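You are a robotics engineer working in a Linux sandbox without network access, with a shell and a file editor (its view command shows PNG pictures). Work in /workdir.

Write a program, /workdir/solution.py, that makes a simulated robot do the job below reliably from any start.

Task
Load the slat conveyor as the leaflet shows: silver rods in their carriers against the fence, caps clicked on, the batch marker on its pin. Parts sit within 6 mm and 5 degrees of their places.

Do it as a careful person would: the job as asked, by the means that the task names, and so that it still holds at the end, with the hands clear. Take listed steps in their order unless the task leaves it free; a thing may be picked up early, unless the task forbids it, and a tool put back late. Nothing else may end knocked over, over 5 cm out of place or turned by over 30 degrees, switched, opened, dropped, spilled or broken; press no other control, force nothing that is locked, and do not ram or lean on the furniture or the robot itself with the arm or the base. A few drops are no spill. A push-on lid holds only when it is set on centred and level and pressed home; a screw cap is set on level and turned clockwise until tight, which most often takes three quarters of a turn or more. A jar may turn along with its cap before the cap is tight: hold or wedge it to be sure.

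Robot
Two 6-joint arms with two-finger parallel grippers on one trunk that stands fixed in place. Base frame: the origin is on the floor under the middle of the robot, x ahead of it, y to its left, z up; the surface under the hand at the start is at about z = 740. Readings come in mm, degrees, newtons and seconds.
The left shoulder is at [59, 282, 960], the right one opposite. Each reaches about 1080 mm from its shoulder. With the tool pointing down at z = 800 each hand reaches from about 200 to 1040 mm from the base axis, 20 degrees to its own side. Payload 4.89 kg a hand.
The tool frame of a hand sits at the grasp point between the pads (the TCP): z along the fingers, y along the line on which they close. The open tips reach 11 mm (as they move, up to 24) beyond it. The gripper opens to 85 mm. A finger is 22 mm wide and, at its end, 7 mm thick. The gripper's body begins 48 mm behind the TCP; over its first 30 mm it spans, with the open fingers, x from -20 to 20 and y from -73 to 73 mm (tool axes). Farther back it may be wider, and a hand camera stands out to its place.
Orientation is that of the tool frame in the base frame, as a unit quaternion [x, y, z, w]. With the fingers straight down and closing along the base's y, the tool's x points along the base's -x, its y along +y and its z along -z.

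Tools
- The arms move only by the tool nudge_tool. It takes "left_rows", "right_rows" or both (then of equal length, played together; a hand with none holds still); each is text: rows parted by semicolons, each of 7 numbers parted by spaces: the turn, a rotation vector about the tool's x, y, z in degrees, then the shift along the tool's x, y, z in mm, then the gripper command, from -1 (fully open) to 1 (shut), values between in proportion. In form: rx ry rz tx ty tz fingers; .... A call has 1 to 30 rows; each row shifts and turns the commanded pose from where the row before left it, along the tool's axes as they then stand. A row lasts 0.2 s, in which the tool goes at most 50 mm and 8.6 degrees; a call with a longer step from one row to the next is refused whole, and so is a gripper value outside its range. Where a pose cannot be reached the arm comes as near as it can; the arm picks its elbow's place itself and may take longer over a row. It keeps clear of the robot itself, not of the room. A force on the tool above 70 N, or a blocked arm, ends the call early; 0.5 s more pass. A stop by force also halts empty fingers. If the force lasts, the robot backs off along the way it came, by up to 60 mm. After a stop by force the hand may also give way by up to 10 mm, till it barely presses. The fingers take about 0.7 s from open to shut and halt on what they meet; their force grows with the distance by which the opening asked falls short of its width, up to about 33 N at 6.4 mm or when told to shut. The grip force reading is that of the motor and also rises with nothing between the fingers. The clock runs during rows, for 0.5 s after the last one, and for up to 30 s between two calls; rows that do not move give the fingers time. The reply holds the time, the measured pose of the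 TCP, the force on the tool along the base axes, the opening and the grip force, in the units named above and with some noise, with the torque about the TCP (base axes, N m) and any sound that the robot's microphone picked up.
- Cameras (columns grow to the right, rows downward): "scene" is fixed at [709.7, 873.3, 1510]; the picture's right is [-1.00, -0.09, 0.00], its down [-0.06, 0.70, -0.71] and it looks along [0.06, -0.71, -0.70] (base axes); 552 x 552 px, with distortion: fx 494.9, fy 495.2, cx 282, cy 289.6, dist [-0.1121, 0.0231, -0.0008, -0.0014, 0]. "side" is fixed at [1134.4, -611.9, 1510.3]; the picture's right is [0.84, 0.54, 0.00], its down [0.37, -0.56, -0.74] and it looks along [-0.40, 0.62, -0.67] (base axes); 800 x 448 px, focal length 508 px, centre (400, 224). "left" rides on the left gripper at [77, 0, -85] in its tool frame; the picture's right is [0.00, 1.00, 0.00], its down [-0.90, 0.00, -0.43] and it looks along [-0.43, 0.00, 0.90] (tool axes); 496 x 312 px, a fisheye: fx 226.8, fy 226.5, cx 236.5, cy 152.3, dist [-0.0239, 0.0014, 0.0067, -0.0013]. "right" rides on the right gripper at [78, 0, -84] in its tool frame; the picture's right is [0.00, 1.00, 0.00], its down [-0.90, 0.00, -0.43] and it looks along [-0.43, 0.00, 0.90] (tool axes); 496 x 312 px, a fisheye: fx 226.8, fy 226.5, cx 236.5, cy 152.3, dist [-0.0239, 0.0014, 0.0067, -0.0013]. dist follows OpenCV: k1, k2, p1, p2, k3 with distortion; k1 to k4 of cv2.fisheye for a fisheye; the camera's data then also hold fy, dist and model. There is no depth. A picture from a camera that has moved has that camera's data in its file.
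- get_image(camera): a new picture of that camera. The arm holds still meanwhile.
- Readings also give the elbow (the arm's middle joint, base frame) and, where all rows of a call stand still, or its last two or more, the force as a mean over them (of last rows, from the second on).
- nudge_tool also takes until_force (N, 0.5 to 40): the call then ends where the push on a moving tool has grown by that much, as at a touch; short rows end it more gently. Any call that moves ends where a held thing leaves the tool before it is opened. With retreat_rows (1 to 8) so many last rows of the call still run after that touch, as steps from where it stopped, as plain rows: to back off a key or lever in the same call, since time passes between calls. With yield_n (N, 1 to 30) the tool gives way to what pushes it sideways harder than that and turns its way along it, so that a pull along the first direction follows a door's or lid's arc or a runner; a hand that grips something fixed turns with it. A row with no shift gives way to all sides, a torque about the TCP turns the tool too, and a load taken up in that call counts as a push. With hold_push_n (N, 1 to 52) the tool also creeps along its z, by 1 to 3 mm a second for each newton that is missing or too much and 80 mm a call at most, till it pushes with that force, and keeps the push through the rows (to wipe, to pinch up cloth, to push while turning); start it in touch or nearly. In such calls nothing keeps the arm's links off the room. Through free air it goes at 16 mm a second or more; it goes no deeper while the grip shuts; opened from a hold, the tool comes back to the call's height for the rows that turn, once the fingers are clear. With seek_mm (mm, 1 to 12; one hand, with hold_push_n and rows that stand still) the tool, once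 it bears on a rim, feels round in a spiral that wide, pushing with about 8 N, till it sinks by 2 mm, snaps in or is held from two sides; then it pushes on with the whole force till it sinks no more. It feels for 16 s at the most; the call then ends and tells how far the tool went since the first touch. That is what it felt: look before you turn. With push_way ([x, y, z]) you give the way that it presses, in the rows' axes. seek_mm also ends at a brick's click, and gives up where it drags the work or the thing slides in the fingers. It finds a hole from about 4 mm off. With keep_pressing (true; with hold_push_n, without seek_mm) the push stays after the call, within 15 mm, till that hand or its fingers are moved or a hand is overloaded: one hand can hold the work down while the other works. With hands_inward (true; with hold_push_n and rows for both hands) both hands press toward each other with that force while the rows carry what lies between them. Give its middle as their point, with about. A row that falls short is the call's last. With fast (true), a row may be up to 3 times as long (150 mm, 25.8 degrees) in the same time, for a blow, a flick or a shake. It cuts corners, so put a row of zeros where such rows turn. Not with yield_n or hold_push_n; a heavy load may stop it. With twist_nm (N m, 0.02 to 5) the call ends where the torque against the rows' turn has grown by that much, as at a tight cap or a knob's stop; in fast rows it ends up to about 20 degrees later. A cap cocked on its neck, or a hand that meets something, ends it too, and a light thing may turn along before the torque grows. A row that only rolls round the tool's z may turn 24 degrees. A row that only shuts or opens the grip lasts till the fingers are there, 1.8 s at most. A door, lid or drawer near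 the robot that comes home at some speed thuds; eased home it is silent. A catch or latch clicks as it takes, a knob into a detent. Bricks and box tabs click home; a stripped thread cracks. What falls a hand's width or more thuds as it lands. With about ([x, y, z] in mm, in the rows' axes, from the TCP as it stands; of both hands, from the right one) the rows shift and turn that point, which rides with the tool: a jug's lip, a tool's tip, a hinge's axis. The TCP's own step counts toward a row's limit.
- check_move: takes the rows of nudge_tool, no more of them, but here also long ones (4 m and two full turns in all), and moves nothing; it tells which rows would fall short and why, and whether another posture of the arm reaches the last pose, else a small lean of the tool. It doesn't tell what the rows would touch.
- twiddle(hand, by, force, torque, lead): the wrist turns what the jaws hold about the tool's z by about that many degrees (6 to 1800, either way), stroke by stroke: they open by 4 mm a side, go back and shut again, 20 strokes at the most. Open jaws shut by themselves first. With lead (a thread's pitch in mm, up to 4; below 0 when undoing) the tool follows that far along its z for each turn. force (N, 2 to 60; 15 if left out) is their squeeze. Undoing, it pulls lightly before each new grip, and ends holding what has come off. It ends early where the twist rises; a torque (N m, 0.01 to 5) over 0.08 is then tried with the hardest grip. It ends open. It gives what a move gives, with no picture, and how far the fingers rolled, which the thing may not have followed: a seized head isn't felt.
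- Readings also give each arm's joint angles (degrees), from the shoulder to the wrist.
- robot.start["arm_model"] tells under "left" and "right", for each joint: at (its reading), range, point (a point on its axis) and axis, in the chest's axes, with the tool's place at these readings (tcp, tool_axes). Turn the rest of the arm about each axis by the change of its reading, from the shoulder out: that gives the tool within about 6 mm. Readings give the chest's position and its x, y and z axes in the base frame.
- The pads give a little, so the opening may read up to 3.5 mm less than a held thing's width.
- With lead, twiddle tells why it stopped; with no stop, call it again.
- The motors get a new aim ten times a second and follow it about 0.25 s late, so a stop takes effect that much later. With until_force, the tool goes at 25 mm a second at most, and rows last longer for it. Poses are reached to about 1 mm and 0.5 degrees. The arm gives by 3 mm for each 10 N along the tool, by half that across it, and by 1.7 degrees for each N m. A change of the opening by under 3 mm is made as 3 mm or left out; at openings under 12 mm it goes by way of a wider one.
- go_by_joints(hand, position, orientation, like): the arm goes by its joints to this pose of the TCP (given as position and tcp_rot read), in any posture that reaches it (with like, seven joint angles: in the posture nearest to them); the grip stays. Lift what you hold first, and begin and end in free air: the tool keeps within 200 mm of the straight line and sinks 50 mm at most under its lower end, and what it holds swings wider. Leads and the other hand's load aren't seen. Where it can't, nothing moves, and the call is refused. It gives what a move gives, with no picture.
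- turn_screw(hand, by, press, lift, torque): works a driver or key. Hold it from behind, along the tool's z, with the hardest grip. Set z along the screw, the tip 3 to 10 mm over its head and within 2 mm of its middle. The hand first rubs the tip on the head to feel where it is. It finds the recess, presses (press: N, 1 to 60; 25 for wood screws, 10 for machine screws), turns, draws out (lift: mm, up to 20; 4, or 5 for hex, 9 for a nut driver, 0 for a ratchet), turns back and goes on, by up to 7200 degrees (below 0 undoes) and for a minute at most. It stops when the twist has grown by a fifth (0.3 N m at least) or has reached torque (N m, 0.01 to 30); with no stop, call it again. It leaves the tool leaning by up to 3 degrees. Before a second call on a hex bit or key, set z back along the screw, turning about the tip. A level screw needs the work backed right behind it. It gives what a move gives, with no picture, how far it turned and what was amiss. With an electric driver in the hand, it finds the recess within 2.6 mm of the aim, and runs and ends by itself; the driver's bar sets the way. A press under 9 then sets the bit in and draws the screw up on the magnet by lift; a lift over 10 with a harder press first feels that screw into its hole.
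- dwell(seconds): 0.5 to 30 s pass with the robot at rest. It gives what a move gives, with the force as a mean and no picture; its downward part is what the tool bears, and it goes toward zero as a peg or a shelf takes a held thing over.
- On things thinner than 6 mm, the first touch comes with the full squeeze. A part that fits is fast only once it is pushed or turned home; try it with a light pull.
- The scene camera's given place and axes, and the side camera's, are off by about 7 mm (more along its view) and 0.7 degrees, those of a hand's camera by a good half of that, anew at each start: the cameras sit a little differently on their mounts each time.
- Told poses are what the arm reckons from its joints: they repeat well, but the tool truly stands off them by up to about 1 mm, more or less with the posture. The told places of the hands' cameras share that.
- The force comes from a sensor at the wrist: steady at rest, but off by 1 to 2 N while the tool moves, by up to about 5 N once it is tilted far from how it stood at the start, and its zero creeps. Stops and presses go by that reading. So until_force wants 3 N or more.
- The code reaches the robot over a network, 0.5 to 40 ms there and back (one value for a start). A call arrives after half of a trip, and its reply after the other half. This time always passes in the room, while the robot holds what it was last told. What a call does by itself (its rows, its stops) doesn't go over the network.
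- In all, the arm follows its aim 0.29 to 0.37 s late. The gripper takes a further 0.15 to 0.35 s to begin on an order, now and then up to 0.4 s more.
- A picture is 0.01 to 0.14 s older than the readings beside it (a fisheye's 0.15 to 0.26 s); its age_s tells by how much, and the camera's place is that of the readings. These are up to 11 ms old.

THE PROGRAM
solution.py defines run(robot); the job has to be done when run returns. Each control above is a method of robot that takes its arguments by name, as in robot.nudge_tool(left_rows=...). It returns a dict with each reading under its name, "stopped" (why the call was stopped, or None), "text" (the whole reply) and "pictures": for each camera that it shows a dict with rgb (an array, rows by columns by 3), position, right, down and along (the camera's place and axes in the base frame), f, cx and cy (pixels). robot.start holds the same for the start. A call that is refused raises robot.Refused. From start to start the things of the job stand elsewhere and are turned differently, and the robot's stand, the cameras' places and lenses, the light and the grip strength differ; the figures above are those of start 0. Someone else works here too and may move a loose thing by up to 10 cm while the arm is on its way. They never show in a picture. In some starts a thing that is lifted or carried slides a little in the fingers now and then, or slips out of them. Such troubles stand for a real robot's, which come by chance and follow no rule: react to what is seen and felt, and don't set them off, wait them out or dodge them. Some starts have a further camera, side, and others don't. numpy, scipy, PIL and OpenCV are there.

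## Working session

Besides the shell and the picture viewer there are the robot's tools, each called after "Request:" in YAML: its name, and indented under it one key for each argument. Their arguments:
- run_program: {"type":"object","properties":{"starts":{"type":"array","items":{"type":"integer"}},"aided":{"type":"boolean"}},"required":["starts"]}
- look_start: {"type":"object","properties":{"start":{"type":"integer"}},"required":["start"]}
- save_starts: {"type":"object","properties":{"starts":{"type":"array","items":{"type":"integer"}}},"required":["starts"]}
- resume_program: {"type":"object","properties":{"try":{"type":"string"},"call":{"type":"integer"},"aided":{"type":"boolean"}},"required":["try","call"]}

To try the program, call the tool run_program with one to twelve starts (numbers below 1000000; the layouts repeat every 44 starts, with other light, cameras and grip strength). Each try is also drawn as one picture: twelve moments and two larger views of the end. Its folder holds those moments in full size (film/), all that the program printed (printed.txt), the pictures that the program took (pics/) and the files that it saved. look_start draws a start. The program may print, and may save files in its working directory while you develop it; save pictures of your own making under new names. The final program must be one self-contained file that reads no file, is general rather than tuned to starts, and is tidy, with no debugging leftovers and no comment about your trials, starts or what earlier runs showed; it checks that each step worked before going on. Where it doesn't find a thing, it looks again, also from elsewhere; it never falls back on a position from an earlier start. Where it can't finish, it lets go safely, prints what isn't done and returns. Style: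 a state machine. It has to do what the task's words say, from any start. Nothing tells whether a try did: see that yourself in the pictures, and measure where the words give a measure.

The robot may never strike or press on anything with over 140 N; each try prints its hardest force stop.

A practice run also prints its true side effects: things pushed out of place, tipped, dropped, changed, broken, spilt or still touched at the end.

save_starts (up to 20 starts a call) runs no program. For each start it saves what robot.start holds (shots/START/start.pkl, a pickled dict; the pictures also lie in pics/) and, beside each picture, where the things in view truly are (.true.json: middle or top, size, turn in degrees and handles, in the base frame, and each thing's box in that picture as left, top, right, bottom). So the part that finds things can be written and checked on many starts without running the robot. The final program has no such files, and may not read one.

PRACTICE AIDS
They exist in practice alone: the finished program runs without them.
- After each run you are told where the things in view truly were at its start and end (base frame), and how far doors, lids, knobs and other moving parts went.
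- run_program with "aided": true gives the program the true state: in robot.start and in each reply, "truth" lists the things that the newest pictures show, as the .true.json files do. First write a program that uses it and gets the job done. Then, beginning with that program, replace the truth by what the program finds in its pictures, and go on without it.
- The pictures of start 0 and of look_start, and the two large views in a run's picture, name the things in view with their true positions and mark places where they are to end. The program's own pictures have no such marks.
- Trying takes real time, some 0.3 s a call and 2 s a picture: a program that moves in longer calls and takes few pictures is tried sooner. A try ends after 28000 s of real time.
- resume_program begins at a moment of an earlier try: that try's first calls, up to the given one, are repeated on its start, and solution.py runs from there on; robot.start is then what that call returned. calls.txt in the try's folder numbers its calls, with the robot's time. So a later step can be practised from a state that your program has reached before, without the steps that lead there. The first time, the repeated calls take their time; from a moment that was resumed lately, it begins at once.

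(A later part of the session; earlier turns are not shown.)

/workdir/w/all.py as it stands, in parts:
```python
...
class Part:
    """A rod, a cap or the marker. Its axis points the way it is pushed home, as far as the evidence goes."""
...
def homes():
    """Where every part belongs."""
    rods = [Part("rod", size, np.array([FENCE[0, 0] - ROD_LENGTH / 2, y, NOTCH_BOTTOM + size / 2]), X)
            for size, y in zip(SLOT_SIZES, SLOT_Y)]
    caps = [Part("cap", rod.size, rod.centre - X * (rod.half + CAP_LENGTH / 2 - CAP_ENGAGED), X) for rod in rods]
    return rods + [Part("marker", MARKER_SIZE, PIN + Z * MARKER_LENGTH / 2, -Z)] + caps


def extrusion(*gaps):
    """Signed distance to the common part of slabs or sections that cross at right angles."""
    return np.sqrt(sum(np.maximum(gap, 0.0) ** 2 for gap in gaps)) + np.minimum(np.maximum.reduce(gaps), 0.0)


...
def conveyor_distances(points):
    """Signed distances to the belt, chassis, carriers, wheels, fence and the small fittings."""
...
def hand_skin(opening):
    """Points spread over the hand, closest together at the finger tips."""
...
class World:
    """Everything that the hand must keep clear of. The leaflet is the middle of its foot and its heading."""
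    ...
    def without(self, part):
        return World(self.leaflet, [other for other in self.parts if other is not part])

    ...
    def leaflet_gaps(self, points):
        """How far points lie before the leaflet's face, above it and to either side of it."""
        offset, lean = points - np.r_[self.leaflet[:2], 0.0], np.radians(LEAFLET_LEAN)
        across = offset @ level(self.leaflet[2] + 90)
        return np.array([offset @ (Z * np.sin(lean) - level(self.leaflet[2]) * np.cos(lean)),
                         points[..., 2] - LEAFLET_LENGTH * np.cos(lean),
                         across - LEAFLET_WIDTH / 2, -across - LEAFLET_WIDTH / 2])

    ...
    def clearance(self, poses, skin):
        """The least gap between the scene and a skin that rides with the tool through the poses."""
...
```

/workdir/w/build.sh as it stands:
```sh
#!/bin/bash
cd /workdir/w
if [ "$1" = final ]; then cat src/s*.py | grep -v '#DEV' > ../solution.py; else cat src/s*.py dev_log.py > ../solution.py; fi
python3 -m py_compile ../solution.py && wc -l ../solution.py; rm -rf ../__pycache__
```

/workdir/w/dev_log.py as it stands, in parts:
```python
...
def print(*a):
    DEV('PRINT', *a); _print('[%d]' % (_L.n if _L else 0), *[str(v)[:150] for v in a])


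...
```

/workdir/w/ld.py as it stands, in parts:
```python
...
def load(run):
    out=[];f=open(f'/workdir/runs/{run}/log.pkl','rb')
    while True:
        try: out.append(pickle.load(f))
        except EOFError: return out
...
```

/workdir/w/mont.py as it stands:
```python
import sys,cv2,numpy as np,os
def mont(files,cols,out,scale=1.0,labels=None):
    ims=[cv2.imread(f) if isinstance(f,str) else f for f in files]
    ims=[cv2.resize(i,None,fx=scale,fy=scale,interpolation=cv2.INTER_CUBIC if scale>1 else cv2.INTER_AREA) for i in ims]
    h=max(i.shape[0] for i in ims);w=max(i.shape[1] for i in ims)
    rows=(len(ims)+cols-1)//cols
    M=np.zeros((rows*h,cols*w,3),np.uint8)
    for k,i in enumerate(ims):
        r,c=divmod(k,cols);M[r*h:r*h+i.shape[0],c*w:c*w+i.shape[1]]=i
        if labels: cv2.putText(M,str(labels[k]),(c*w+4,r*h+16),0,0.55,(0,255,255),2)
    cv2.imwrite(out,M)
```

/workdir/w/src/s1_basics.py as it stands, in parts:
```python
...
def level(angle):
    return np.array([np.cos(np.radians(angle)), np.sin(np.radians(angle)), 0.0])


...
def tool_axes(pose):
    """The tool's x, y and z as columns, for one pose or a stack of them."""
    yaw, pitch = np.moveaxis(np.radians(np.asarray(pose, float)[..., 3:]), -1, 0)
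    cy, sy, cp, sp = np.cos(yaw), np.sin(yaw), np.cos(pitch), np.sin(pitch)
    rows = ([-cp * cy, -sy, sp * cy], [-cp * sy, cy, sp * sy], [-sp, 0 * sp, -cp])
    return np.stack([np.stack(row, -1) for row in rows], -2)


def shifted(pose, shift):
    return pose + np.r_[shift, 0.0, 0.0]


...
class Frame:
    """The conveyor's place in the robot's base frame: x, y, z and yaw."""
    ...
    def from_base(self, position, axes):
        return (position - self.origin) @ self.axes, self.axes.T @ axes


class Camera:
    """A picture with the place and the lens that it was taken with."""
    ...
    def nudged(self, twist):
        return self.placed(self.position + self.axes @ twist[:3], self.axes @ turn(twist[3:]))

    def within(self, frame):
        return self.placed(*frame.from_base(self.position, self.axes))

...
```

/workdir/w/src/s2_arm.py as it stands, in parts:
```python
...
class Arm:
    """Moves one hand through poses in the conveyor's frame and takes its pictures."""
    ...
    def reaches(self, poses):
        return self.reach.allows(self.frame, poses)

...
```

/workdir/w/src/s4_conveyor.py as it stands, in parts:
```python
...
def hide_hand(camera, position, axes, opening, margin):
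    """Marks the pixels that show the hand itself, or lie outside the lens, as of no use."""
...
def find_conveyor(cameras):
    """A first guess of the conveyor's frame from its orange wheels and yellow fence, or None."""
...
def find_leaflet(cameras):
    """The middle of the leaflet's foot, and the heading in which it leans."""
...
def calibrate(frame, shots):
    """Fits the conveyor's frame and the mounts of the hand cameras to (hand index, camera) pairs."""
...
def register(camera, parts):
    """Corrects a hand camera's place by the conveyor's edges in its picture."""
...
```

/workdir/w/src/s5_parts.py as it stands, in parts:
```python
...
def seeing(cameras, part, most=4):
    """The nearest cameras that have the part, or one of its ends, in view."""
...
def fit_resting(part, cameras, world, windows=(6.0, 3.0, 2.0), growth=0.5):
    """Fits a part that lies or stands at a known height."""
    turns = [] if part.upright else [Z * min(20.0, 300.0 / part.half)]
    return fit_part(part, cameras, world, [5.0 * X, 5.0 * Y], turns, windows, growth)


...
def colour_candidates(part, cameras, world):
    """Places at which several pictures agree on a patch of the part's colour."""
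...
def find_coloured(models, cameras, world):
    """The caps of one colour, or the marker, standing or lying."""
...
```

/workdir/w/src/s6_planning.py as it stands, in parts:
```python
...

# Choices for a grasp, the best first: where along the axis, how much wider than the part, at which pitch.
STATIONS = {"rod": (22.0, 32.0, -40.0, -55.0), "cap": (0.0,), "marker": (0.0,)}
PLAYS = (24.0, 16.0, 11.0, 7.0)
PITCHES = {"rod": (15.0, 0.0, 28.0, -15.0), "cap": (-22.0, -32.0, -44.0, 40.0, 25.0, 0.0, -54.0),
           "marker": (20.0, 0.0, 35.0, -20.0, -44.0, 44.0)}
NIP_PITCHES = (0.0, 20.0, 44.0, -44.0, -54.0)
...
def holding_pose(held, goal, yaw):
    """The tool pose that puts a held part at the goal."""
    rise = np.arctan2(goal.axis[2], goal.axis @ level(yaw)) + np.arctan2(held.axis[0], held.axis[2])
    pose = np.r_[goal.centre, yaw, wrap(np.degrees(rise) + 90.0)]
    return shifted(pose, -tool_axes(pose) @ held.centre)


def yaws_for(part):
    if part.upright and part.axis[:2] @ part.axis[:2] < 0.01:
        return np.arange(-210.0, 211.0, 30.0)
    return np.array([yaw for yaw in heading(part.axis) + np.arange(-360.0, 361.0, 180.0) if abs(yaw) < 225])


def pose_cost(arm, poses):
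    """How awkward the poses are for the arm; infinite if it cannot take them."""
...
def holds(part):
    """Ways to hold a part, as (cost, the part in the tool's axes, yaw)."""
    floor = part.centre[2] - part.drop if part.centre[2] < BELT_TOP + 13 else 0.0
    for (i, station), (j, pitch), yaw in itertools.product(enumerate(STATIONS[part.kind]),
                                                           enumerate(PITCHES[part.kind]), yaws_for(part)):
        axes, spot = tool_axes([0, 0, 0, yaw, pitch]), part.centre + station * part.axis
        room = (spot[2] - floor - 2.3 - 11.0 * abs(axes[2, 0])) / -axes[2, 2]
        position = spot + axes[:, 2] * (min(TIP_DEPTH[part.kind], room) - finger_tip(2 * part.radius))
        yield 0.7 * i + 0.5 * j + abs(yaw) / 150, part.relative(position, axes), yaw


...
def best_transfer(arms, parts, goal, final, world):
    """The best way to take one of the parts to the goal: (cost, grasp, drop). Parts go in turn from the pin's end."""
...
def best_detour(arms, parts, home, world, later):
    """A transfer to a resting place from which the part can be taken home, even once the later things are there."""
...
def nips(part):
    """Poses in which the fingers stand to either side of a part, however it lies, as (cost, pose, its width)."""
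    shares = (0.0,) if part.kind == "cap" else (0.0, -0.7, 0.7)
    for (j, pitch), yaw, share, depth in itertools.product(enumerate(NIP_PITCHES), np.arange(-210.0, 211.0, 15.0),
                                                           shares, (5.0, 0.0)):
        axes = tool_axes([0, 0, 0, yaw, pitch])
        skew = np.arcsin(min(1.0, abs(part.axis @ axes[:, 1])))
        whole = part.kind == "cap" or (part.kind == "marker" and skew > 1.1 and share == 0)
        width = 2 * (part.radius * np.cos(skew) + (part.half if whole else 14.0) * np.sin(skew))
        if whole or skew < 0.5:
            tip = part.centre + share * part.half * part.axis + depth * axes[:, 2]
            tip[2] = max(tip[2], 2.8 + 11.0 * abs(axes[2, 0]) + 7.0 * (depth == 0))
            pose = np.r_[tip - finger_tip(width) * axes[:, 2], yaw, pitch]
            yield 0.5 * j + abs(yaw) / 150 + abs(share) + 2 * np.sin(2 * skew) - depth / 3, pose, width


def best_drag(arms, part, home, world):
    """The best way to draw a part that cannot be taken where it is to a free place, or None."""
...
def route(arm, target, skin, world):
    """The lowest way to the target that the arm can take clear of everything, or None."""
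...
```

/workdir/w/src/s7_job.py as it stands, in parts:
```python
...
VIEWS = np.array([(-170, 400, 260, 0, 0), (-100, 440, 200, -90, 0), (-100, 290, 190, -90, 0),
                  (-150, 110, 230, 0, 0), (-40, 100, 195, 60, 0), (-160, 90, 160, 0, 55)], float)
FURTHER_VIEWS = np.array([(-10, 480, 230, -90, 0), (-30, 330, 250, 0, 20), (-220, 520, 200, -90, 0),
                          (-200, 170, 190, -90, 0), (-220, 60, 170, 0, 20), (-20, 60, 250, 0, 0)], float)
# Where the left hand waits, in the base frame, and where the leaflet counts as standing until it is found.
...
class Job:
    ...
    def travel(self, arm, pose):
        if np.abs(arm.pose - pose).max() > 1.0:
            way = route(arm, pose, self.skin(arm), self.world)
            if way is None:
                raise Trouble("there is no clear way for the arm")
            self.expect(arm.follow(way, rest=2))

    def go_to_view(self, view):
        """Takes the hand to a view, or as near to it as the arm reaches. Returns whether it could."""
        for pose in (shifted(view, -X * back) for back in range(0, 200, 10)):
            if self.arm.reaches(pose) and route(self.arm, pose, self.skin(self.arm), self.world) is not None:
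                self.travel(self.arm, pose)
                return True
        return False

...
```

View /workdir/w/m1.png

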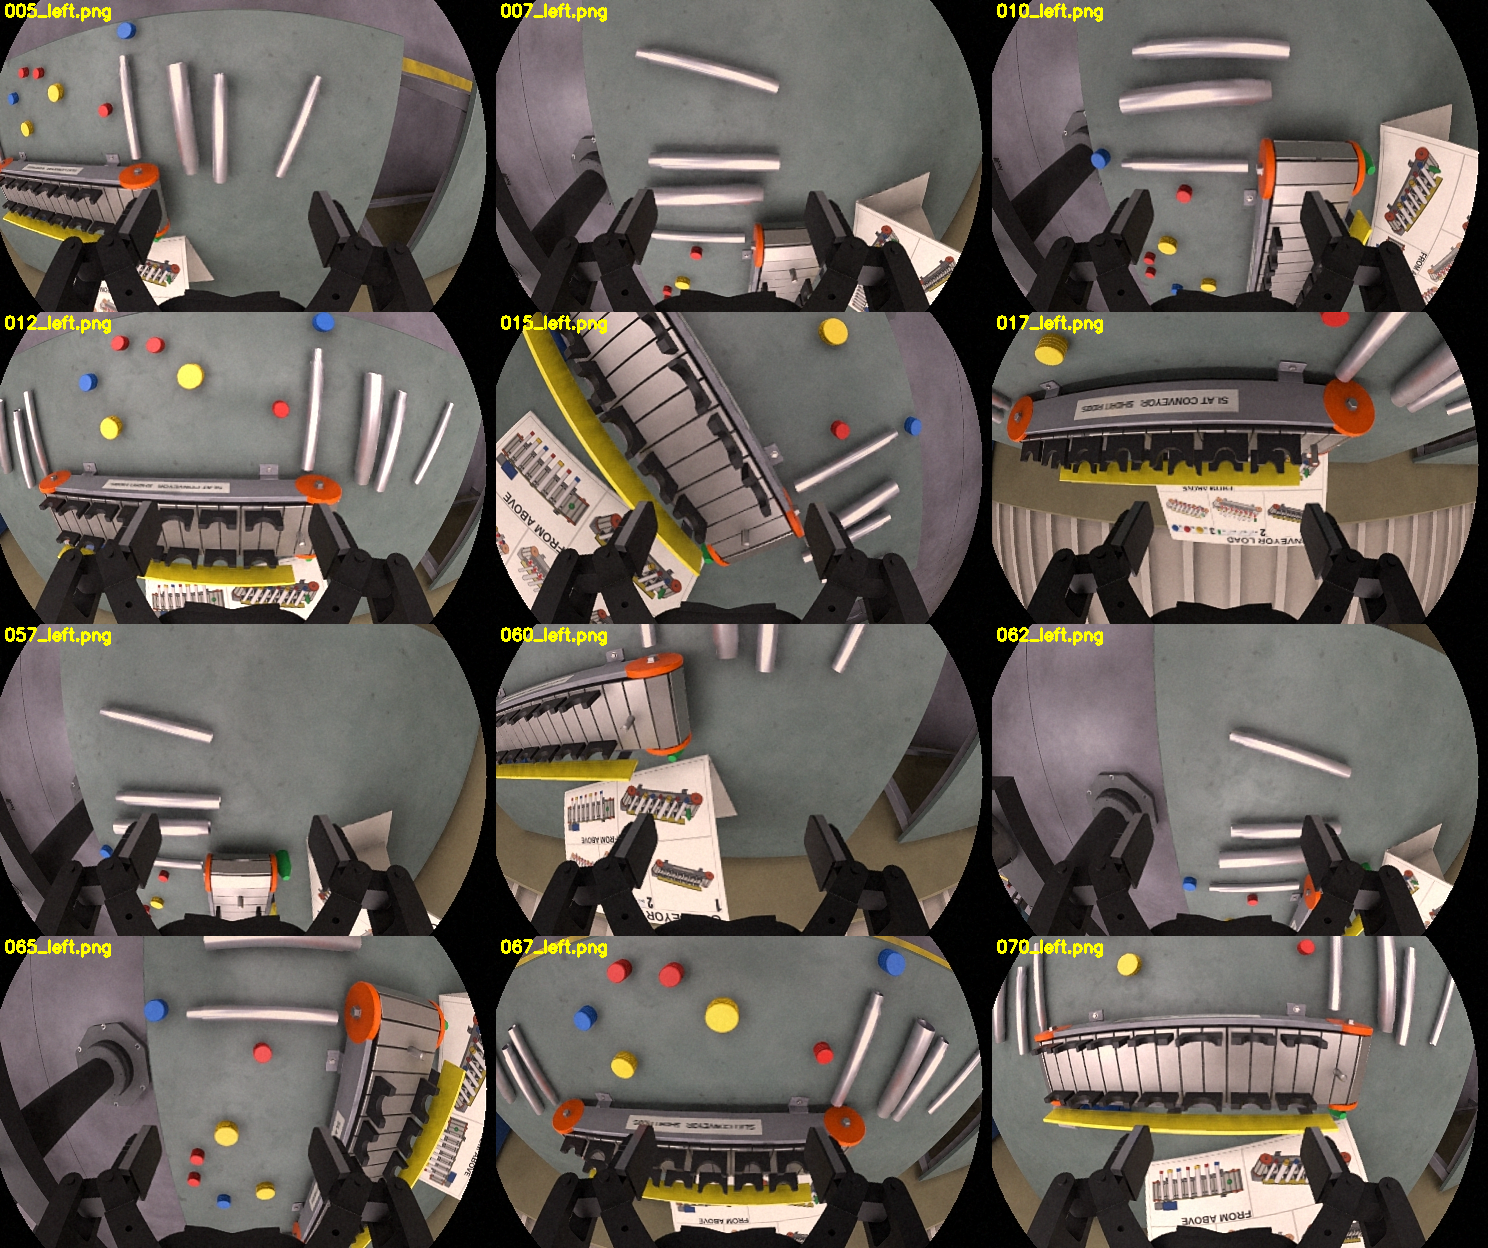

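```bash
cd /workdir/w; cat > z1.py <<'E'
from ld import *
import json
d='/workdir/runs/026_start33/pics/'
def pic(n):
    f=glob.glob(d+'%03d_*.json'%n)[0];j=json.load(open(f));j['rgb']=cv2.imread(f[:-4]+'png')[:,:,::-1]
    c=Camera(j);h=f.split('_')[-1][:-5]
    Rc=np.array([[0,1,0],[-.9026,0,-.4304],[-.4304,0,.9026]]).T
    R=c.axes@Rc.T;p=c.position-R@np.array([77.5,0,-84.5])
    return h,c,(p,R)
ns=[5,7,10,12,15,17,22,25,27,30,32,35,39,42,44,47,49,52,57,60,62,65,67,70]
sh=[pic(n) for n in ns]
for h,c,hand in sh: hide_hand(c,*hand,85.,6.)
rough=find_conveyor([c for h,c,_ in sh[:12]])
f,m,_,q=calibrate(rough,[(int(h=='right'),c) for h,c,_ in sh[:12]])
print(f.place,q)
cams=[]
for h,c,hand in sh:
    c=c.nudged(m[int(h=='right')]).within(f);hide_hand(c,*f.from_base(*hand),85.,3.);cams.append(register(c,[]))
j=json.load(open(d+'000_scene.json'));j['rgb']=cv2.imread(d+'000_scene.png')[:,:,::-1]
lf=find_leaflet(cams[:12]+[Camera(j).within(f)]);print('leaflet',lf)
pickle.dump((f.place,lf),open('z33.pkl','wb'))
W=World(lf);mk=homes()[7]
print('candidates',colour_candidates(mk,cams,W),'found',find_coloured([mk],cams,W))
true=Part('marker',28,(np.array([938,341,771.])-f.origin)@f.axes,-Z);print(true)
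print(fit_resting(true,seeing(cams,true),W),fit_resting(true,[cams[18]],W))
E
python3 z1.py; cat q1.py | head -40
```

```text
[858.37 100.51 739.4    0.02] 0.8811156835848194
leaflet [186.   82.4  16.5]
candidates [array([ 86.35, 225.82,  14.  ]), array([ 81.03, 244.37,  31.  ])] found [Part(kind='marker', size=28, centre=array([ 80.56, 241.03,  31.  ]), axis=array([ 0.,  0., -1.]), evidence=np.float64(0.6))]
Part(kind='marker', size=28, centre=array([ 79.71, 240.46,  31.6 ]), axis=array([-0., -0., -1.]), evidence=0.0)
Fit(part=Part(kind='marker', size=28, centre=array([ 80.4, 241.1,  31.6]), axis=array([ 0.,  0., -1.]), evidence=0.0), quality=np.float64(0.8504672897196262), count=107) Fit(part=Part(kind='marker', size=28, centre=array([ 79.8 , 240.19,  31.6 ]), axis=array([ 0.,  0., -1.]), evidence=0.0), quality=np.float64(1.0), count=53)
from ld import *
import json
class R: pass
def setup(i):
    st=pickle.load(open(f'/workdir/shots/{i}/start.pkl','rb'));r=R();r.start=st
    cal=pickle.load(open('cal.pkl','rb'))
    cams=[Camera(p) for p in st['pictures'].values()]
    if i in cal: f=Frame(cal[i][0]);lf=cal[i][3]
    else:
        f=find_conveyor(cams);f=Frame([round((f.place[0]-8)/50)*50+8,round(f.place[1]/50)*50,740,0]);lf=find_leaflet([c.within(f) for c in cams])
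    T={}
    for fn in glob.glob(f'/workdir/shots/{i}/pics/*.true.json'):
        for x in json.load(open(fn))['things']: T[x['name'],tuple(x['centre'])]=x
    P=[p for p in (true_part(x,f) for x in T.values()) if p]
    for p in P: p.centre[2]=p.drop
    return [Arm(r,n,f) for n in('left','right')],World(lf,P),f
if __name__=='__main__':
  for i in map(int,sys.argv[1:]):
    arms,W,f=setup(i);t=time.time();H=homes();loose=list(W.parts);out=[]
    print('start',i,f.place,len(loose))
    for cap in [p for p in loose if p.kind=='cap']:
        h=next(h for h in H if h.like(cap));later=H[:8]
        c=best_transfer(arms,[cap],h,True,World(W.leaflet,[p for p in W.parts if p.kind=='cap']+later))[0]
        if c>6:
            c2,g,d=best_detour(arms,[cap],h,W,later);print('  relocate',cap.name,cap.centre,round(c,1),'->',d and d.goal.centre,round(c2,1))
            if g: loose.remove(cap);loose.append(d.goal);W=W.without(cap).plus(d.goal)
    for k,h in enumerate(H):
        for rep in range(3):
            ps=[p for p in loose if p.like(h)]
            if not ps: out.append('none');break
            c,g,d=best_transfer(arms,ps,h,True,W)
            if c>9: c,g,d=best_detour(arms,ps,h,W,[])
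            if not g: out.append(f'FAIL{k}');break
            a=g.arm;a.pose=shifted(g.hover,g.slide)
            r=route(a,shifted(d.pose(g.held),d.lead_in[0]),np.vstack([hand_skin(2*h.radius),g.held.skin()]),W.without(g.part))
            out.append(f"{k}{'' if d.final else 'D'}{a.name[0]} {c:.1f} y{g.yaw:.0f}>{d.yaw:.0f} p{g.pose[4]:.0f} w{g.opening-2*h.radius:.0f}{'s' if g.slide.any() else ''} {'NOROUTE' if r is None else int(r[:,2].max())}")
            loose.remove(g.part);W=W.without(g.part).plus(d.goal)
            if d.final: break
            loose.append(d.goal)
    print('  ',' | '.join(out),'t%.0f'%(time.time()-t))
```

Request:
save_starts:
  starts: [33]

```text
shots/33: start.pkl, pics/000_scene.true.json, pics/000_right.true.json, pics/000_left.true.json, pics/000_side.true.json
```

```bash
cd /workdir/w; cat > z2.py <<'E'
from q1 import *
st=pickle.load(open('/workdir/shots/33/start.pkl','rb'));r=R();r.start=st
place,lf=pickle.load(open('z33.pkl','rb'));f=Frame(place)
arms=[Arm(r,n,f) for n in('left','right')]
H=homes();mk=Part('marker',28,np.array([80.3,241.,31]),-Z)
W=World(lf,H[:7]+[mk])
t=time.time();print(best_transfer(arms,[mk],H[7],True,W)[0],time.time()-t)
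t=time.time();print(best_detour(arms,[mk],H[7],W,[])[0],time.time()-t)
t=time.time();print(best_drag(arms,mk,H[7],W),time.time()-t)
for c,held,yaw in holds(mk):
    pose=holding_pose(held,mk,yaw)
    if abs(yaw)>100: continue
    sk=hand_skin(35);pts=pose[:3]+sk@tool_axes(pose).T
    cd=conveyor_distances(pts).min(1)
    print(pose,'cost %.1f'%pose_cost(arms[0],pose[None]),'conv',cd.round(1),'leaflet %.1f'%(extrusion(*W.leaflet_gaps(pts)).min()))
E
python3 z2.py
```

```text
inf 0.46613621711730957
inf 4.361943483352661
None 4.638160467147827
[ 80.3  244.81  41.47 -90.    20.  ] cost 0.0 conv [-14.2  14.1  65.8  -3.9  25.7  -4.2] leaflet 26.9
[ 78.39 244.3   41.47 -60.    20.  ] cost 0.0 conv [-19.3   3.1  43.   -4.1  24.   -5.4] leaflet 36.3
[ 77.   242.91  41.47 -30.    20.  ] cost 0.0 conv [-15.3  -4.6  17.4  -4.2   3.6  -6.1] leaflet 35.9
[ 76.49 241.    41.47   0.    20.  ] cost 0.0 conv [-1.9 -6.1  6.1 -2.9 -0.6  2.3] leaflet 42.1
[ 77.   239.09  41.47  30.    20.  ] cost 0.0 conv [-9.1  4.2  4.9 -4.2 -2.5 -4. ] leaflet 43.0
[ 78.39 237.7   41.47  60.    20.  ] cost 0.0 conv [-19.3   7.3  -2.1  -4.1  -1.4  -2.5] leaflet 36.3
[ 80.3  237.19  41.47  90.    20.  ] cost 0.2 conv [-15.3  -2.    4.3  -3.9  -2.   -4.7] leaflet 36.0
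[ 80.3  241.    42.15 -90.     0.  ] cost 0.0 conv [-14.2  10.   35.6  -3.9   2.9  -4.7] leaflet 34.6
[ 80.3  241.    42.15 -60.     0.  ] cost 0.0 conv [-15.4  -5.2  21.8  -3.9   3.4  -6.2] leaflet 34.8
[ 80.3  241.    42.15 -30.     0.  ] cost 0.0 conv [-6.6 -2.  17.6 -3.  -2.4 -6. ] leaflet 35.8
[ 80.3  241.    42.15   0.     0.  ] cost 0.0 conv [10.3  2.9 21.4  0.  -2.1  1.8] leaflet 42.8
[ 80.3  241.    42.15  30.     0.  ] cost 0.0 conv [ 1.1 13.8 21.8 -3.   3.4 11.4] leaflet 43.8
[ 80.3  241.    42.15  60.     0.  ] cost 0.0 conv [-10.2  17.8  13.3  -3.9  -0.4   0.9] leaflet 36.3
[ 80.3  241.    42.15  90.     0.  ] cost 0.0 conv [-14.2  10.   22.8  -3.9   0.   -4.7] leaflet 34.6
[ 80.3  247.39  40.13 -90.    35.  ] cost 0.0 conv [-11.8  12.6  72.1  -2.4  50.1  -5.3] leaflet 18.3
[ 77.1  246.54  40.13 -60.    35.  ] cost 0.0 conv [-21.5   7.   52.6  -4.1  34.9  -6.2] leaflet 35.4
[ 74.76 244.2   40.13 -30.    35.  ] cost 0.0 conv [-24.3  -4.2  26.   -4.1  16.6  -4.6] leaflet 37.0
[ 73.91 241.    40.13   0.    35.  ] cost 0.0 conv [-12.6 -15.1   6.1  -4.   -0.4   1. ] leaflet 42.8
[ 74.76 237.8   40.13  30.    35.  ] cost 0.0 conv [-25.7 -16.5  -3.5  -4.1  -2.5  -2.7] leaflet 43.7
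[ 77.1  235.46  40.13  60.    35.  ] cost 0.0 conv [-25.7 -16.5  -1.8  -4.1  -1.6  -5.5] leaflet 37.3
[ 80.3  234.61  40.13  90.    35.  ] cost 1.0 conv [-20.2  -8.4  -1.1  -3.9  -2.   -4. ] leaflet 35.7
[ 80.3  237.19  41.47 -90.   -20.  ] cost 0.2 conv [-15.3  -2.    4.3  -3.9  -2.   -4.7] leaflet 36.0
[ 82.21 237.7   41.47 -60.   -20.  ] cost inf conv [-10.6  -6.4   5.2  -4.2  -1.7  -5.8] leaflet 28.0
[ 83.6  239.09  41.47 -30.   -20.  ] cost inf conv [ 0.2 -5.3 16.9 -4.  -1.9 -3.1] leaflet 25.8
[ 84.11 241.    41.47   0.   -20.  ] cost inf conv [14.7  6.8 42.1  4.4 16.5  3.1] leaflet 26.8
[ 83.6  242.91  41.47  30.   -20.  ] cost inf conv [ 4.2 17.6 47.1 -4.  16.7 12.4] leaflet 26.4
[ 82.21 244.3   41.47  60.   -20.  ] cost inf conv [-1.8 24.8 47.2 -4.2 18.   2.9] leaflet 26.6
[ 80.3  244.81  41.47  90.   -20.  ] cost 0.0 conv [-14.2  14.1  46.7  -3.9  17.1  -4.2] leaflet 26.9
[ 80.3  233.26  39.02 -90.   -44.  ] cost 1.6 conv [-20.2 -11.9  -1.5  -3.9  -2.   -3.2] leaflet 35.1
[ 84.17 234.29  39.02 -60.   -44.  ] cost inf conv [-4.5 -8.5  5.1 -4.  -2.5 -5.7] leaflet 13.3
[ 87.01 237.13  39.02 -30.   -44.  ] cost inf conv [ 2.5  4.7 34.8 -4.  11.2 -2.7] leaflet -0.6
[ 88.04 241.    39.02   0.   -44.  ] cost inf conv [12.8  5.3 57.1  2.5 34.2  3.4] leaflet -26.8
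[ 87.01 244.87  39.02  30.   -44.  ] cost inf conv [ 2.5 15.7 70.  -4.  48.7 12. ] leaflet -24.2
[ 84.17 247.71  39.02  60.   -44.  ] cost inf conv [-0.6 23.2 79.2 -4.  54.3  2.5] leaflet 1.6
[ 80.3  248.74  39.02  90.   -44.  ] cost 0.0 conv [-9.8 12.2 70.4 -2.4 52.4 -4.4] leaflet 16.0
[ 80.3  248.74  39.02 -90.    44.  ] cost 0.0 conv [-9.8 12.2 70.4 -2.4 56.6 -4.4] leaflet 16.0
[ 76.43 247.71  39.02 -60.    44.  ] cost 0.0 conv [-22.3   7.2  58.1  -4.   41.3  -6.9] leaflet 34.8
[ 73.59 244.87  39.02 -30.    44.  ] cost 0.0 conv [-29.9  -5.1  33.2  -3.9  22.6  -6.2] leaflet 38.1
[ 72.56 241.    39.02   0.    44.  ] cost 0.0 conv [-20.3 -19.5   6.1  -3.8   3.3  -3.4] leaflet 43.8
[ 73.59 237.13  39.02  30.    44.  ] cost 0.0 conv [-31.1 -25.4  -2.8  -3.9  -2.   -2.3] leaflet 44.7
[ 76.43 234.29  39.02  60.    44.  ] cost 0.0 conv [-31.2 -25.4  -2.6  -4.   -1.8  -6. ] leaflet 38.4
[ 80.3  233.26  39.02  90.    44.  ] cost 1.6 conv [-20.2 -11.9  -1.5  -3.9  -2.   -3.2] leaflet 35.1
```

```bash
cd /workdir/w; nproc; cat > z3.py <<'E'
from q1 import *
from multiprocessing import Pool
st=pickle.load(open('/workdir/shots/33/start.pkl','rb'));r=R();r.start=st
cx,cy=map(float,sys.argv[1:3]);f=Frame([cx,cy,740,0])
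lf=np.array([186.,82.4,16.5]) if len(sys.argv)<4 else np.array(eval(sys.argv[3]),float)
arms=[Arm(r,n,f) for n in('left','right')];H=homes()
def one(p):
    mk=Part('marker',28,np.array([p[0],p[1],31.]),-Z)
    core=mk.centre+np.linspace(-25,25,6)[:,None]*Z
    if conveyor_distances(core).min()<17.5: return '#'
    W=World(lf,H[:7]+[mk])
    if extrusion(*W.leaflet_gaps(core)).min()<20: return 'L'
    c=best_transfer(arms,[mk],H[7],True,W)[0]
    if c<np.inf: return str(min(9,int(c)))
    if best_detour(arms,[mk],H[7],W,[])[1]: return 'd'
    return 'g' if best_drag(arms,mk,H[7],W) else 'X'
xs=np.array([-120,-100,-90,-80,-60,-40,-20,0,20,40,60,70,80,85,90,100,110,125,140]);ys=[330,310,295,285,275,265,255,245,240,235,225,210,195,170,140]
t=time.time()
with Pool(int(os.cpu_count())) as P: res=P.map(one,[(x,y) for y in ys for x in xs],1)
print('    '+''.join('%5d'%x for x in xs))
for i,y in enumerate(ys): print('%4d'%y+''.join('%5s'%v for v in res[i*len(xs):(i+1)*len(xs)]))
print(time.time()-t)
E
OMP_NUM_THREADS=1 OPENBLAS_NUM_THREADS=1 python3 z3.py 858 100
```

```text
2
     -120 -100  -90  -80  -60  -40  -20    0   20   40   60   70   80   85   90  100  110  125  140
 330    0    0    0    0    0    0    0    0    0    0    0    0    0    0    0    0    0    0    4
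 310    0    0    0    0    0    0    0    0    0    0    0    0    0    0    0    0    0    g    g
 295    0    0    0    0    0    0    0    0    0    0    0    0    0    0    2    3    g    L    L
 285    0    0    0    0    #    0    1    0    1    0    #    0    0    1    2    3    L    L    L
 275    0    0    0    0    #    #    #    #    #    #    #    #    0    1    2    5    L    L    L
 265    0    0    0    0    #    #    #    #    #    #    #    #    1    1    2    5    g    L    L
 255    0    0    0    2    #    #    #    #    #    #    #    #    3    3    2    5    g    L    L
 245    0    0    0    #    #    #    #    #    #    #    #    #    #    #    2    5    g    L    L
 240    0    0    0    #    #    #    #    #    #    #    #    #    #    #    3    5    g    L    L
 235    0    0    0    #    #    #    #    #    #    #    #    #    #    #    3    6    g    L    L
 225    0    0    3    #    #    #    #    #    #    #    #    #    #    #    3    7    g    L    L
 210    0    1    g    g    #    #    #    #    #    #    #    #    X    X    3    X    X    g    L
 195    0    1    #    #    #    #    #    #    #    #    #    #    #    #    #    X    X    X    L
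 170    0    #    #    #    #    #    #    #    #    #    #    #    #    #    #    #    X    X    L
 140    1    4    #    #    #    #    #    #    #    #    #    #    #    #    #    X    X    X    X
104.20908856391907
```

```bash
cd /workdir/w; python3 -c "
import cv2
from mont import mont
d='/workdir/runs/026_start33/pics/'
a=cv2.imread(d+'057_left.png')[205:305,195:315];b=cv2.imread(d+'010_left.png')[120:220,255:400];c=cv2.imread(d+'060_left.png')[70:170,120:240]
e=cv2.imread(d+'000_side.png');print(e.shape)
mont([a,b,c],3,'m1.png',4.0)
cv2.imwrite('m2.png',cv2.resize(e,None,fx=1.6,fy=1.6,interpolation=cv2.INTER_CUBIC))
"; python3 -c "
import json
j=json.load(open('/workdir/shots/33/pics/000_side.true.json'))
print([t for t in j['things'] if 'marker' in t['name']])"
```

```text
(448, 800, 3)
[{'name': 'batch marker', 'centre': [938.0, 341.0, 771.0], 'size': [28.0, 28.0, 62.0], 'yaw': 8.0, 'tilt': 0, 'foot_top_z': [740.0, 802.0], 'box': [461, 138, 472, 155]}]
```

View /workdir/w/m1.png

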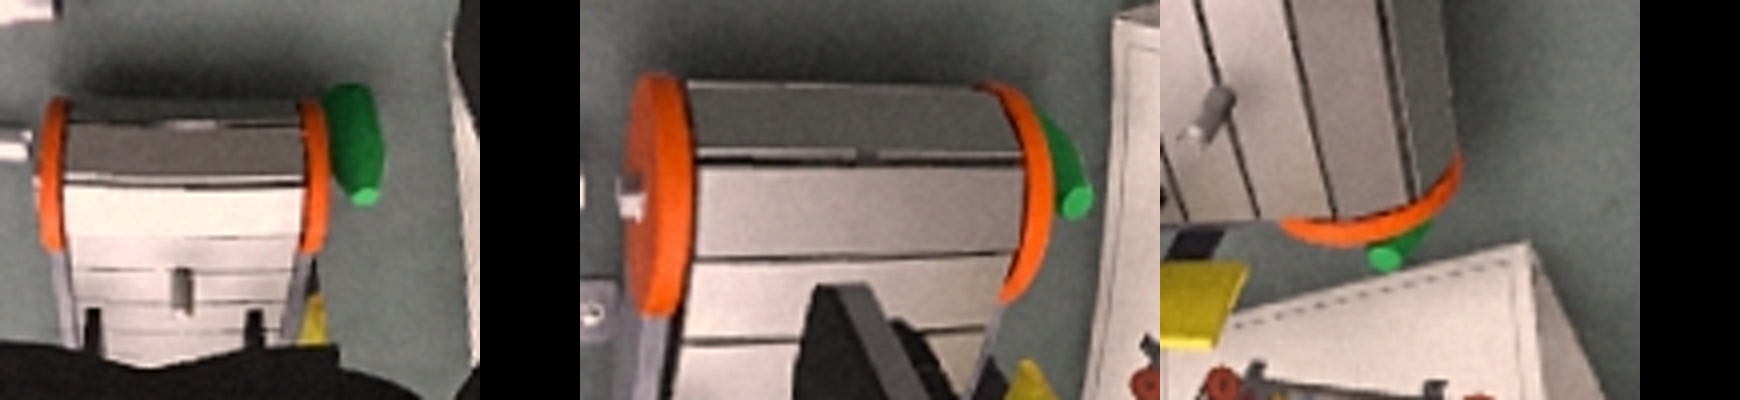

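```bash
cd /workdir/w; cp -r src src_v1; python3 - <<'E'
p='src/s6_planning.py';s=open(p).read()
s=s.replace('''# Choices for a grasp, the best first: where along the axis, how much wider than the part, at which pitch.
STATIONS = {"rod": (22.0, 32.0, -40.0, -55.0), "cap": (0.0,), "marker": (0.0,)}''','''# Choices for a grasp, the best first: how far off the part's middle, how much wider than the part, at which pitch.
STATIONS = {"rod": (22.0, 32.0, -40.0, -55.0), "cap": (0.0,), "marker": (0.0, 6.0, -6.0)}''')
s=s.replace('''"marker": (20.0, 0.0, 35.0, -20.0, -44.0, 44.0)}''','''"marker": (20.0, 0.0, 35.0, -20.0, -44.0, 44.0, -10.0)}''')
s=s.replace('''        return np.arange(-210.0, 211.0, 30.0)
    return np.array([yaw''','''        return np.arange(-210.0, 211.0, 15.0 if part.kind == "marker" else 30.0)
    return np.array([yaw''')
s=s.replace('''        axes, spot = tool_axes([0, 0, 0, yaw, pitch]), part.centre + station * part.axis
''','''        axes = tool_axes([0, 0, 0, yaw, pitch])
        spot = part.centre + station * (level(yaw) if part.upright else part.axis)
''')
open(p,'w').write(s)
s=open('z3.py').read()
s=s.replace("if conveyor_distances(core).min()<17.5: return '#'","cd=conveyor_distances(core).min(1)\n    if cd[:5].min()<17.5 or cd[5]<10: return '#'")
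open('z3.py','w').write(s)
E
OMP_NUM_THREADS=1 OPENBLAS_NUM_THREADS=1 python3 z3.py 858 100
```

```text
     -120 -100  -90  -80  -60  -40  -20    0   20   40   60   70   80   85   90  100  110  125  140
 330    0    0    0    0    0    0    0    0    0    0    0    0    0    0    0    0    0    0    2
 310    0    0    0    0    0    0    0    0    0    0    0    0    0    0    0    0    0    2    g
 295    0    0    0    0    0    0    0    0    0    0    0    0    0    0    1    2    4    L    L
 285    0    0    0    0    #    0    1    0    1    0    #    0    0    1    2    3    L    L    L
 275    0    0    0    0    #    #    #    #    #    #    #    #    0    1    2    4    L    L    L
 265    0    0    0    0    #    #    #    #    #    #    #    #    1    1    2    4    g    L    L
 255    0    0    0    0    #    #    #    #    #    #    #    #    2    1    2    4    g    L    L
 245    0    0    0    1    #    #    #    #    #    #    #    #    5    3    2    4    g    L    L
 240    0    0    0    1    #    #    #    #    #    #    #    #    6    3    3    4    g    L    L
 235    0    0    0    1    #    #    #    #    #    #    #    #    6    4    3    3    g    L    L
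 225    0    0    0    4    #    #    #    #    #    #    #    #    X    4    3    4    g    L    L
 210    0    1    2    g    #    #    #    #    #    #    #    #    X    3    3    6    X    g    L
 195    0    1    3    9    #    #    #    #    #    #    #    #    X    4    3    6    X    X    L
 170    0    1    #    #    #    #    #    #    #    #    #    #    #    #    #    X    X    X    L
 140    1    4    7    g    #    #    #    #    #    #    #    #    X    X    X    X    X    X    X
552.5950148105621
```

```bash
cd /workdir/w; cat > z2.py <<'E'
from q1 import *
st=pickle.load(open('/workdir/shots/33/start.pkl','rb'));r=R();r.start=st
place,lf0=pickle.load(open('z33.pkl','rb'));f=Frame(place)
arms=[Arm(r,n,f) for n in('left','right')]
H=homes();rng=np.random.default_rng(0)
for k in range(14):
    mk=Part('marker',28,np.array([80.,240.7,31])+np.r_[rng.normal(0,1.,2),0]*(k>0),-Z);lf=lf0+rng.normal(0,1,3)*(5,8,2)*(k>0)
    W=World(lf,H[:7]+[mk])
    t=time.time();c,g,d=best_transfer(arms,[mk],H[7],True,W)
    if g: print(mk.centre,lf,'cost %.1f'%c,g.pose,g.opening,g.away,g.slide,'drop',d.pose(g.held),'gap %.1f'%W.without(mk).clearance(g.pose,hand_skin(g.opening)),'t%.1f'%(time.time()-t))
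    else: print(mk.centre,lf,'NONE')
E
python3 z2.py
```

```text
[ 80.  240.7  31. ] [186.   82.4  16.5] cost 6.1 [ 85.8  242.25  42.15  15.     0.  ] 52.0 [ 0.  0. 85.] [ 0. 15.  0.] drop [  6.   203.   117.35   0.     0.  ] gap 2.1 t3.7
[ 80.36 242.    31.  ] [190.74  76.77  13.97] cost 6.1 [ 86.16 243.56  42.15  15.     0.  ] 52.0 [ 0.  0. 85.] [ 0. 15.  0.] drop [  6.   203.   117.35   0.     0.  ] gap 2.1 t3.6
[ 79.38 240.74  31.  ] [174.37  80.65  14.01] cost 6.4 [ 85.17 242.29  42.15  15.     0.  ] 44.0 [ 0.  0. 85.] [ 0. 15.  0.] drop [  6.   203.   117.35   0.     0.  ] gap 2.1 t3.6
[ 79.27 240.16  31.  ] [184.42  85.69  18.59] cost 6.6 [ 85.06 241.71  42.15  15.     0.  ] 44.0 [ 0.  0. 85.] [ 0. 15.  0.] drop [  6.   203.   117.35   0.     0.  ] gap 2.0 t3.7
[ 79.87 242.07  31.  ] [182.67  85.21  18.31] cost 6.0 [ 85.67 243.62  42.15  15.     0.  ] 52.0 [ 0.  0. 85.] [ 0. 15.  0.] drop [  6.   203.   117.35   0.     0.  ] gap 2.1 t3.6
[ 80.09 239.96  31.  ] [181.39  78.74  16.94] cost 6.1 [ 85.89 241.51  42.15  15.     0.  ] 52.0 [ 0.  0. 85.] [ 0. 15.  0.] drop [  6.   203.   117.35   0.     0.  ] gap 2.1 t3.6
[ 78.99 240.49  31.  ] [185.2   86.73  16.93] cost 6.8 [ 84.79 242.04  42.15  15.     0.  ] 39.0 [ 0.  0. 85.] [ 0. 15.  0.] drop [  6.   203.   117.35   0.     0.  ] gap 2.1 t3.7
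[ 80.36 240.05  31.  ] [185.35  88.67  19.49] cost 6.1 [ 86.15 241.6   42.15  15.     0.  ] 52.0 [ 0.  0. 85.] [ 0. 15.  0.] drop [  6.   203.   117.35   0.     0.  ] gap 2.1 t3.7
[ 78.74 242.21  31.  ] [192.73  88.65  17.03] cost 7.2 [ 84.54 243.77  42.15  15.     0.  ] 39.0 [ 0.  0. 85.] [ 0. 15.  0.] drop [  6.   203.   117.35   0.     0.  ] gap 1.9 t3.8
[ 79.69 242.16  31.  ] [195.8   96.81  19.13] cost 6.2 [ 85.48 243.71  42.15  15.     0.  ] 52.0 [ 0.  0. 85.] [ 0. 15.  0.] drop [  6.   203.   117.35   0.     0.  ] gap 2.0 t3.8
[ 80.36 239.49  31.  ] [185.98  87.65  13.92] cost 6.1 [ 86.15 241.04  42.15  15.     0.  ] 52.0 [ 0.  0. 85.] [ 0. 15.  0.] drop [  6.   203.   117.35   0.     0.  ] gap 2.1 t3.9
[ 80.4  241.13  31.  ] [189.48  72.93  15.18] cost 6.1 [ 86.19 242.68  42.15  15.     0.  ] 52.0 [ 0.  0. 85.] [ 0. 15.  0.] drop [  6.   203.   117.35   0.     0.  ] gap 2.1 t3.6
[ 79.56 239.53  31.  ] [194.7   78.43  17.16] cost 6.4 [ 85.36 241.08  42.15  15.     0.  ] 44.0 [ 0.  0. 85.] [ 0. 15.  0.] drop [  6.   203.   117.35   0.     0.  ] gap 2.1 t3.7
[ 79.74 242.28  31.  ] [192.6   87.47  12.09] cost 6.1 [ 85.54 243.84  42.15  15.     0.  ] 52.0 [ 0.  0. 85.] [ 0. 15.  0.] drop [  6.   203.   117.35   0.     0.  ] gap 2.1 t3.8
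```

```bash
cd /workdir/w; python3 - <<'E'
p='src/s7_job.py';s=open(p).read()
s=s.replace('''FURTHER_VIEWS = np.array([(-10, 480, 230, -90, 0), (-30, 330, 250, 0, 20), (-220, 520, 200, -90, 0),
                          (-200, 170, 190, -90, 0), (-220, 60, 170, 0, 20), (-20, 60, 250, 0, 0)], float)''',
'''FURTHER_VIEWS = np.array([(-10, 480, 230, -90, 0), (95, 300, 200, -90, 0), (-30, 330, 250, 0, 20),
                          (-220, 520, 200, -90, 0), (-200, 170, 190, -90, 0), (-220, 60, 170, 0, 20),
                          (-20, 60, 250, 0, 0)], float)''')
s=s.replace('''        """Takes the hand to a view, or as near to it as the arm reaches. Returns whether it could."""
        for pose in (shifted(view, -X * back) for back in range(0, 200, 10)):
            if self.arm.reaches(pose) and route(self.arm, pose, self.skin(self.arm), self.world) is not None:
                self.travel(self.arm, pose)
''','''        """Takes the hand to a view, or as near to it as there is reach and room. Returns whether it could."""
        arm, skin, world = self.arm, self.skin(self.arm), self.world
        for pose in (shifted(view, -X * back) for back in range(0, 200, 10)):
            if arm.reaches(pose) and world.clearance(pose, skin) > 15.0 and route(arm, pose, skin, world) is not None:
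                self.travel(arm, pose)
''')
open(p,'w').write(s)
E
diff -r src_v1 src; cat > z4.py <<'E'
from q1 import *
H=homes();sk=hand_skin(85)
for lf in ([186,82,16.5],[150,200,30],[130,0,0],[600,0,0]):
    W=World(np.array(lf,float),H)
    print(lf,[round(float(W.clearance(v*(1,s,1,s,1),sk))) for s in (1,-1) for v in np.vstack([VIEWS,FURTHER_VIEWS,[[-70,145,205,0,-8]]])])
E
python3 z4.py; ./build.sh
```

```text
diff -r src_v1/s6_planning.py src/s6_planning.py
5,6c5,6
< # Choices for a grasp, the best first: where along the axis, how much wider than the part, at which pitch.
< STATIONS = {"rod": (22.0, 32.0, -40.0, -55.0), "cap": (0.0,), "marker": (0.0,)}
---
> # Choices for a grasp, the best first: how far off the part's middle, how much wider than the part, at which pitch.
> STATIONS = {"rod": (22.0, 32.0, -40.0, -55.0), "cap": (0.0,), "marker": (0.0, 6.0, -6.0)}
9c9
<            "marker": (20.0, 0.0, 35.0, -20.0, -44.0, 44.0)}
---
>            "marker": (20.0, 0.0, 35.0, -20.0, -44.0, 44.0, -10.0)}
88c88
<         return np.arange(-210.0, 211.0, 30.0)
---
>         return np.arange(-210.0, 211.0, 15.0 if part.kind == "marker" else 30.0)
128c128,129
<         axes, spot = tool_axes([0, 0, 0, yaw, pitch]), part.centre + station * part.axis
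---
>         axes = tool_axes([0, 0, 0, yaw, pitch])
>         spot = part.centre + station * (level(yaw) if part.upright else part.axis)
diff -r src_v1/s7_job.py src/s7_job.py
8,9c8,10
< FURTHER_VIEWS = np.array([(-10, 480, 230, -90, 0), (-30, 330, 250, 0, 20), (-220, 520, 200, -90, 0),
<                           (-200, 170, 190, -90, 0), (-220, 60, 170, 0, 20), (-20, 60, 250, 0, 0)], float)
---
> FURTHER_VIEWS = np.array([(-10, 480, 230, -90, 0), (95, 300, 200, -90, 0), (-30, 330, 250, 0, 20),
>                           (-220, 520, 200, -90, 0), (-200, 170, 190, -90, 0), (-220, 60, 170, 0, 20),
>                           (-20, 60, 250, 0, 0)], float)
126c127,128
<         """Takes the hand to a view, or as near to it as the arm reaches. Returns whether it could."""
---
>         """Takes the hand to a view, or as near to it as there is reach and room. Returns whether it could."""
>         arm, skin, world = self.arm, self.skin(self.arm), self.world
128,129c130,131
<             if self.arm.reaches(pose) and route(self.arm, pose, self.skin(self.arm), self.world) is not None:
<                 self.travel(self.arm, pose)
---
>             if arm.reaches(pose) and world.clearance(pose, skin) > 15.0 and route(arm, pose, skin, world) is not None:
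>                 self.travel(arm, pose)
[186, 82, 16.5] [60, 60, 60, 60, 60, 39, 60, 55, 60, 60, 60, 60, 60, 60, 60, 60, 60, 60, 60, 39, 60, 60, 60, 60, 60, 60, 60, 60]
[150, 200, 30] [60, 60, 60, 60, 60, 39, 60, 30, 60, 60, 60, 60, 60, 60, 60, 60, 60, 60, 60, 39, 60, 60, 60, 60, 60, 60, 60, 60]
[130, 0, 0] [60, 60, 60, 60, 60, 39, 60, 60, 60, 60, 60, 60, 60, 60, 60, 60, 60, 60, 60, 39, 60, 60, 60, 60, 60, 60, 60, 60]
[600, 0, 0] [60, 60, 60, 60, 60, 39, 60, 60, 60, 60, 60, 60, 60, 60, 60, 60, 60, 60, 60, 39, 60, 60, 60, 60, 60, 60, 60, 60]
2016 ../solution.py
```

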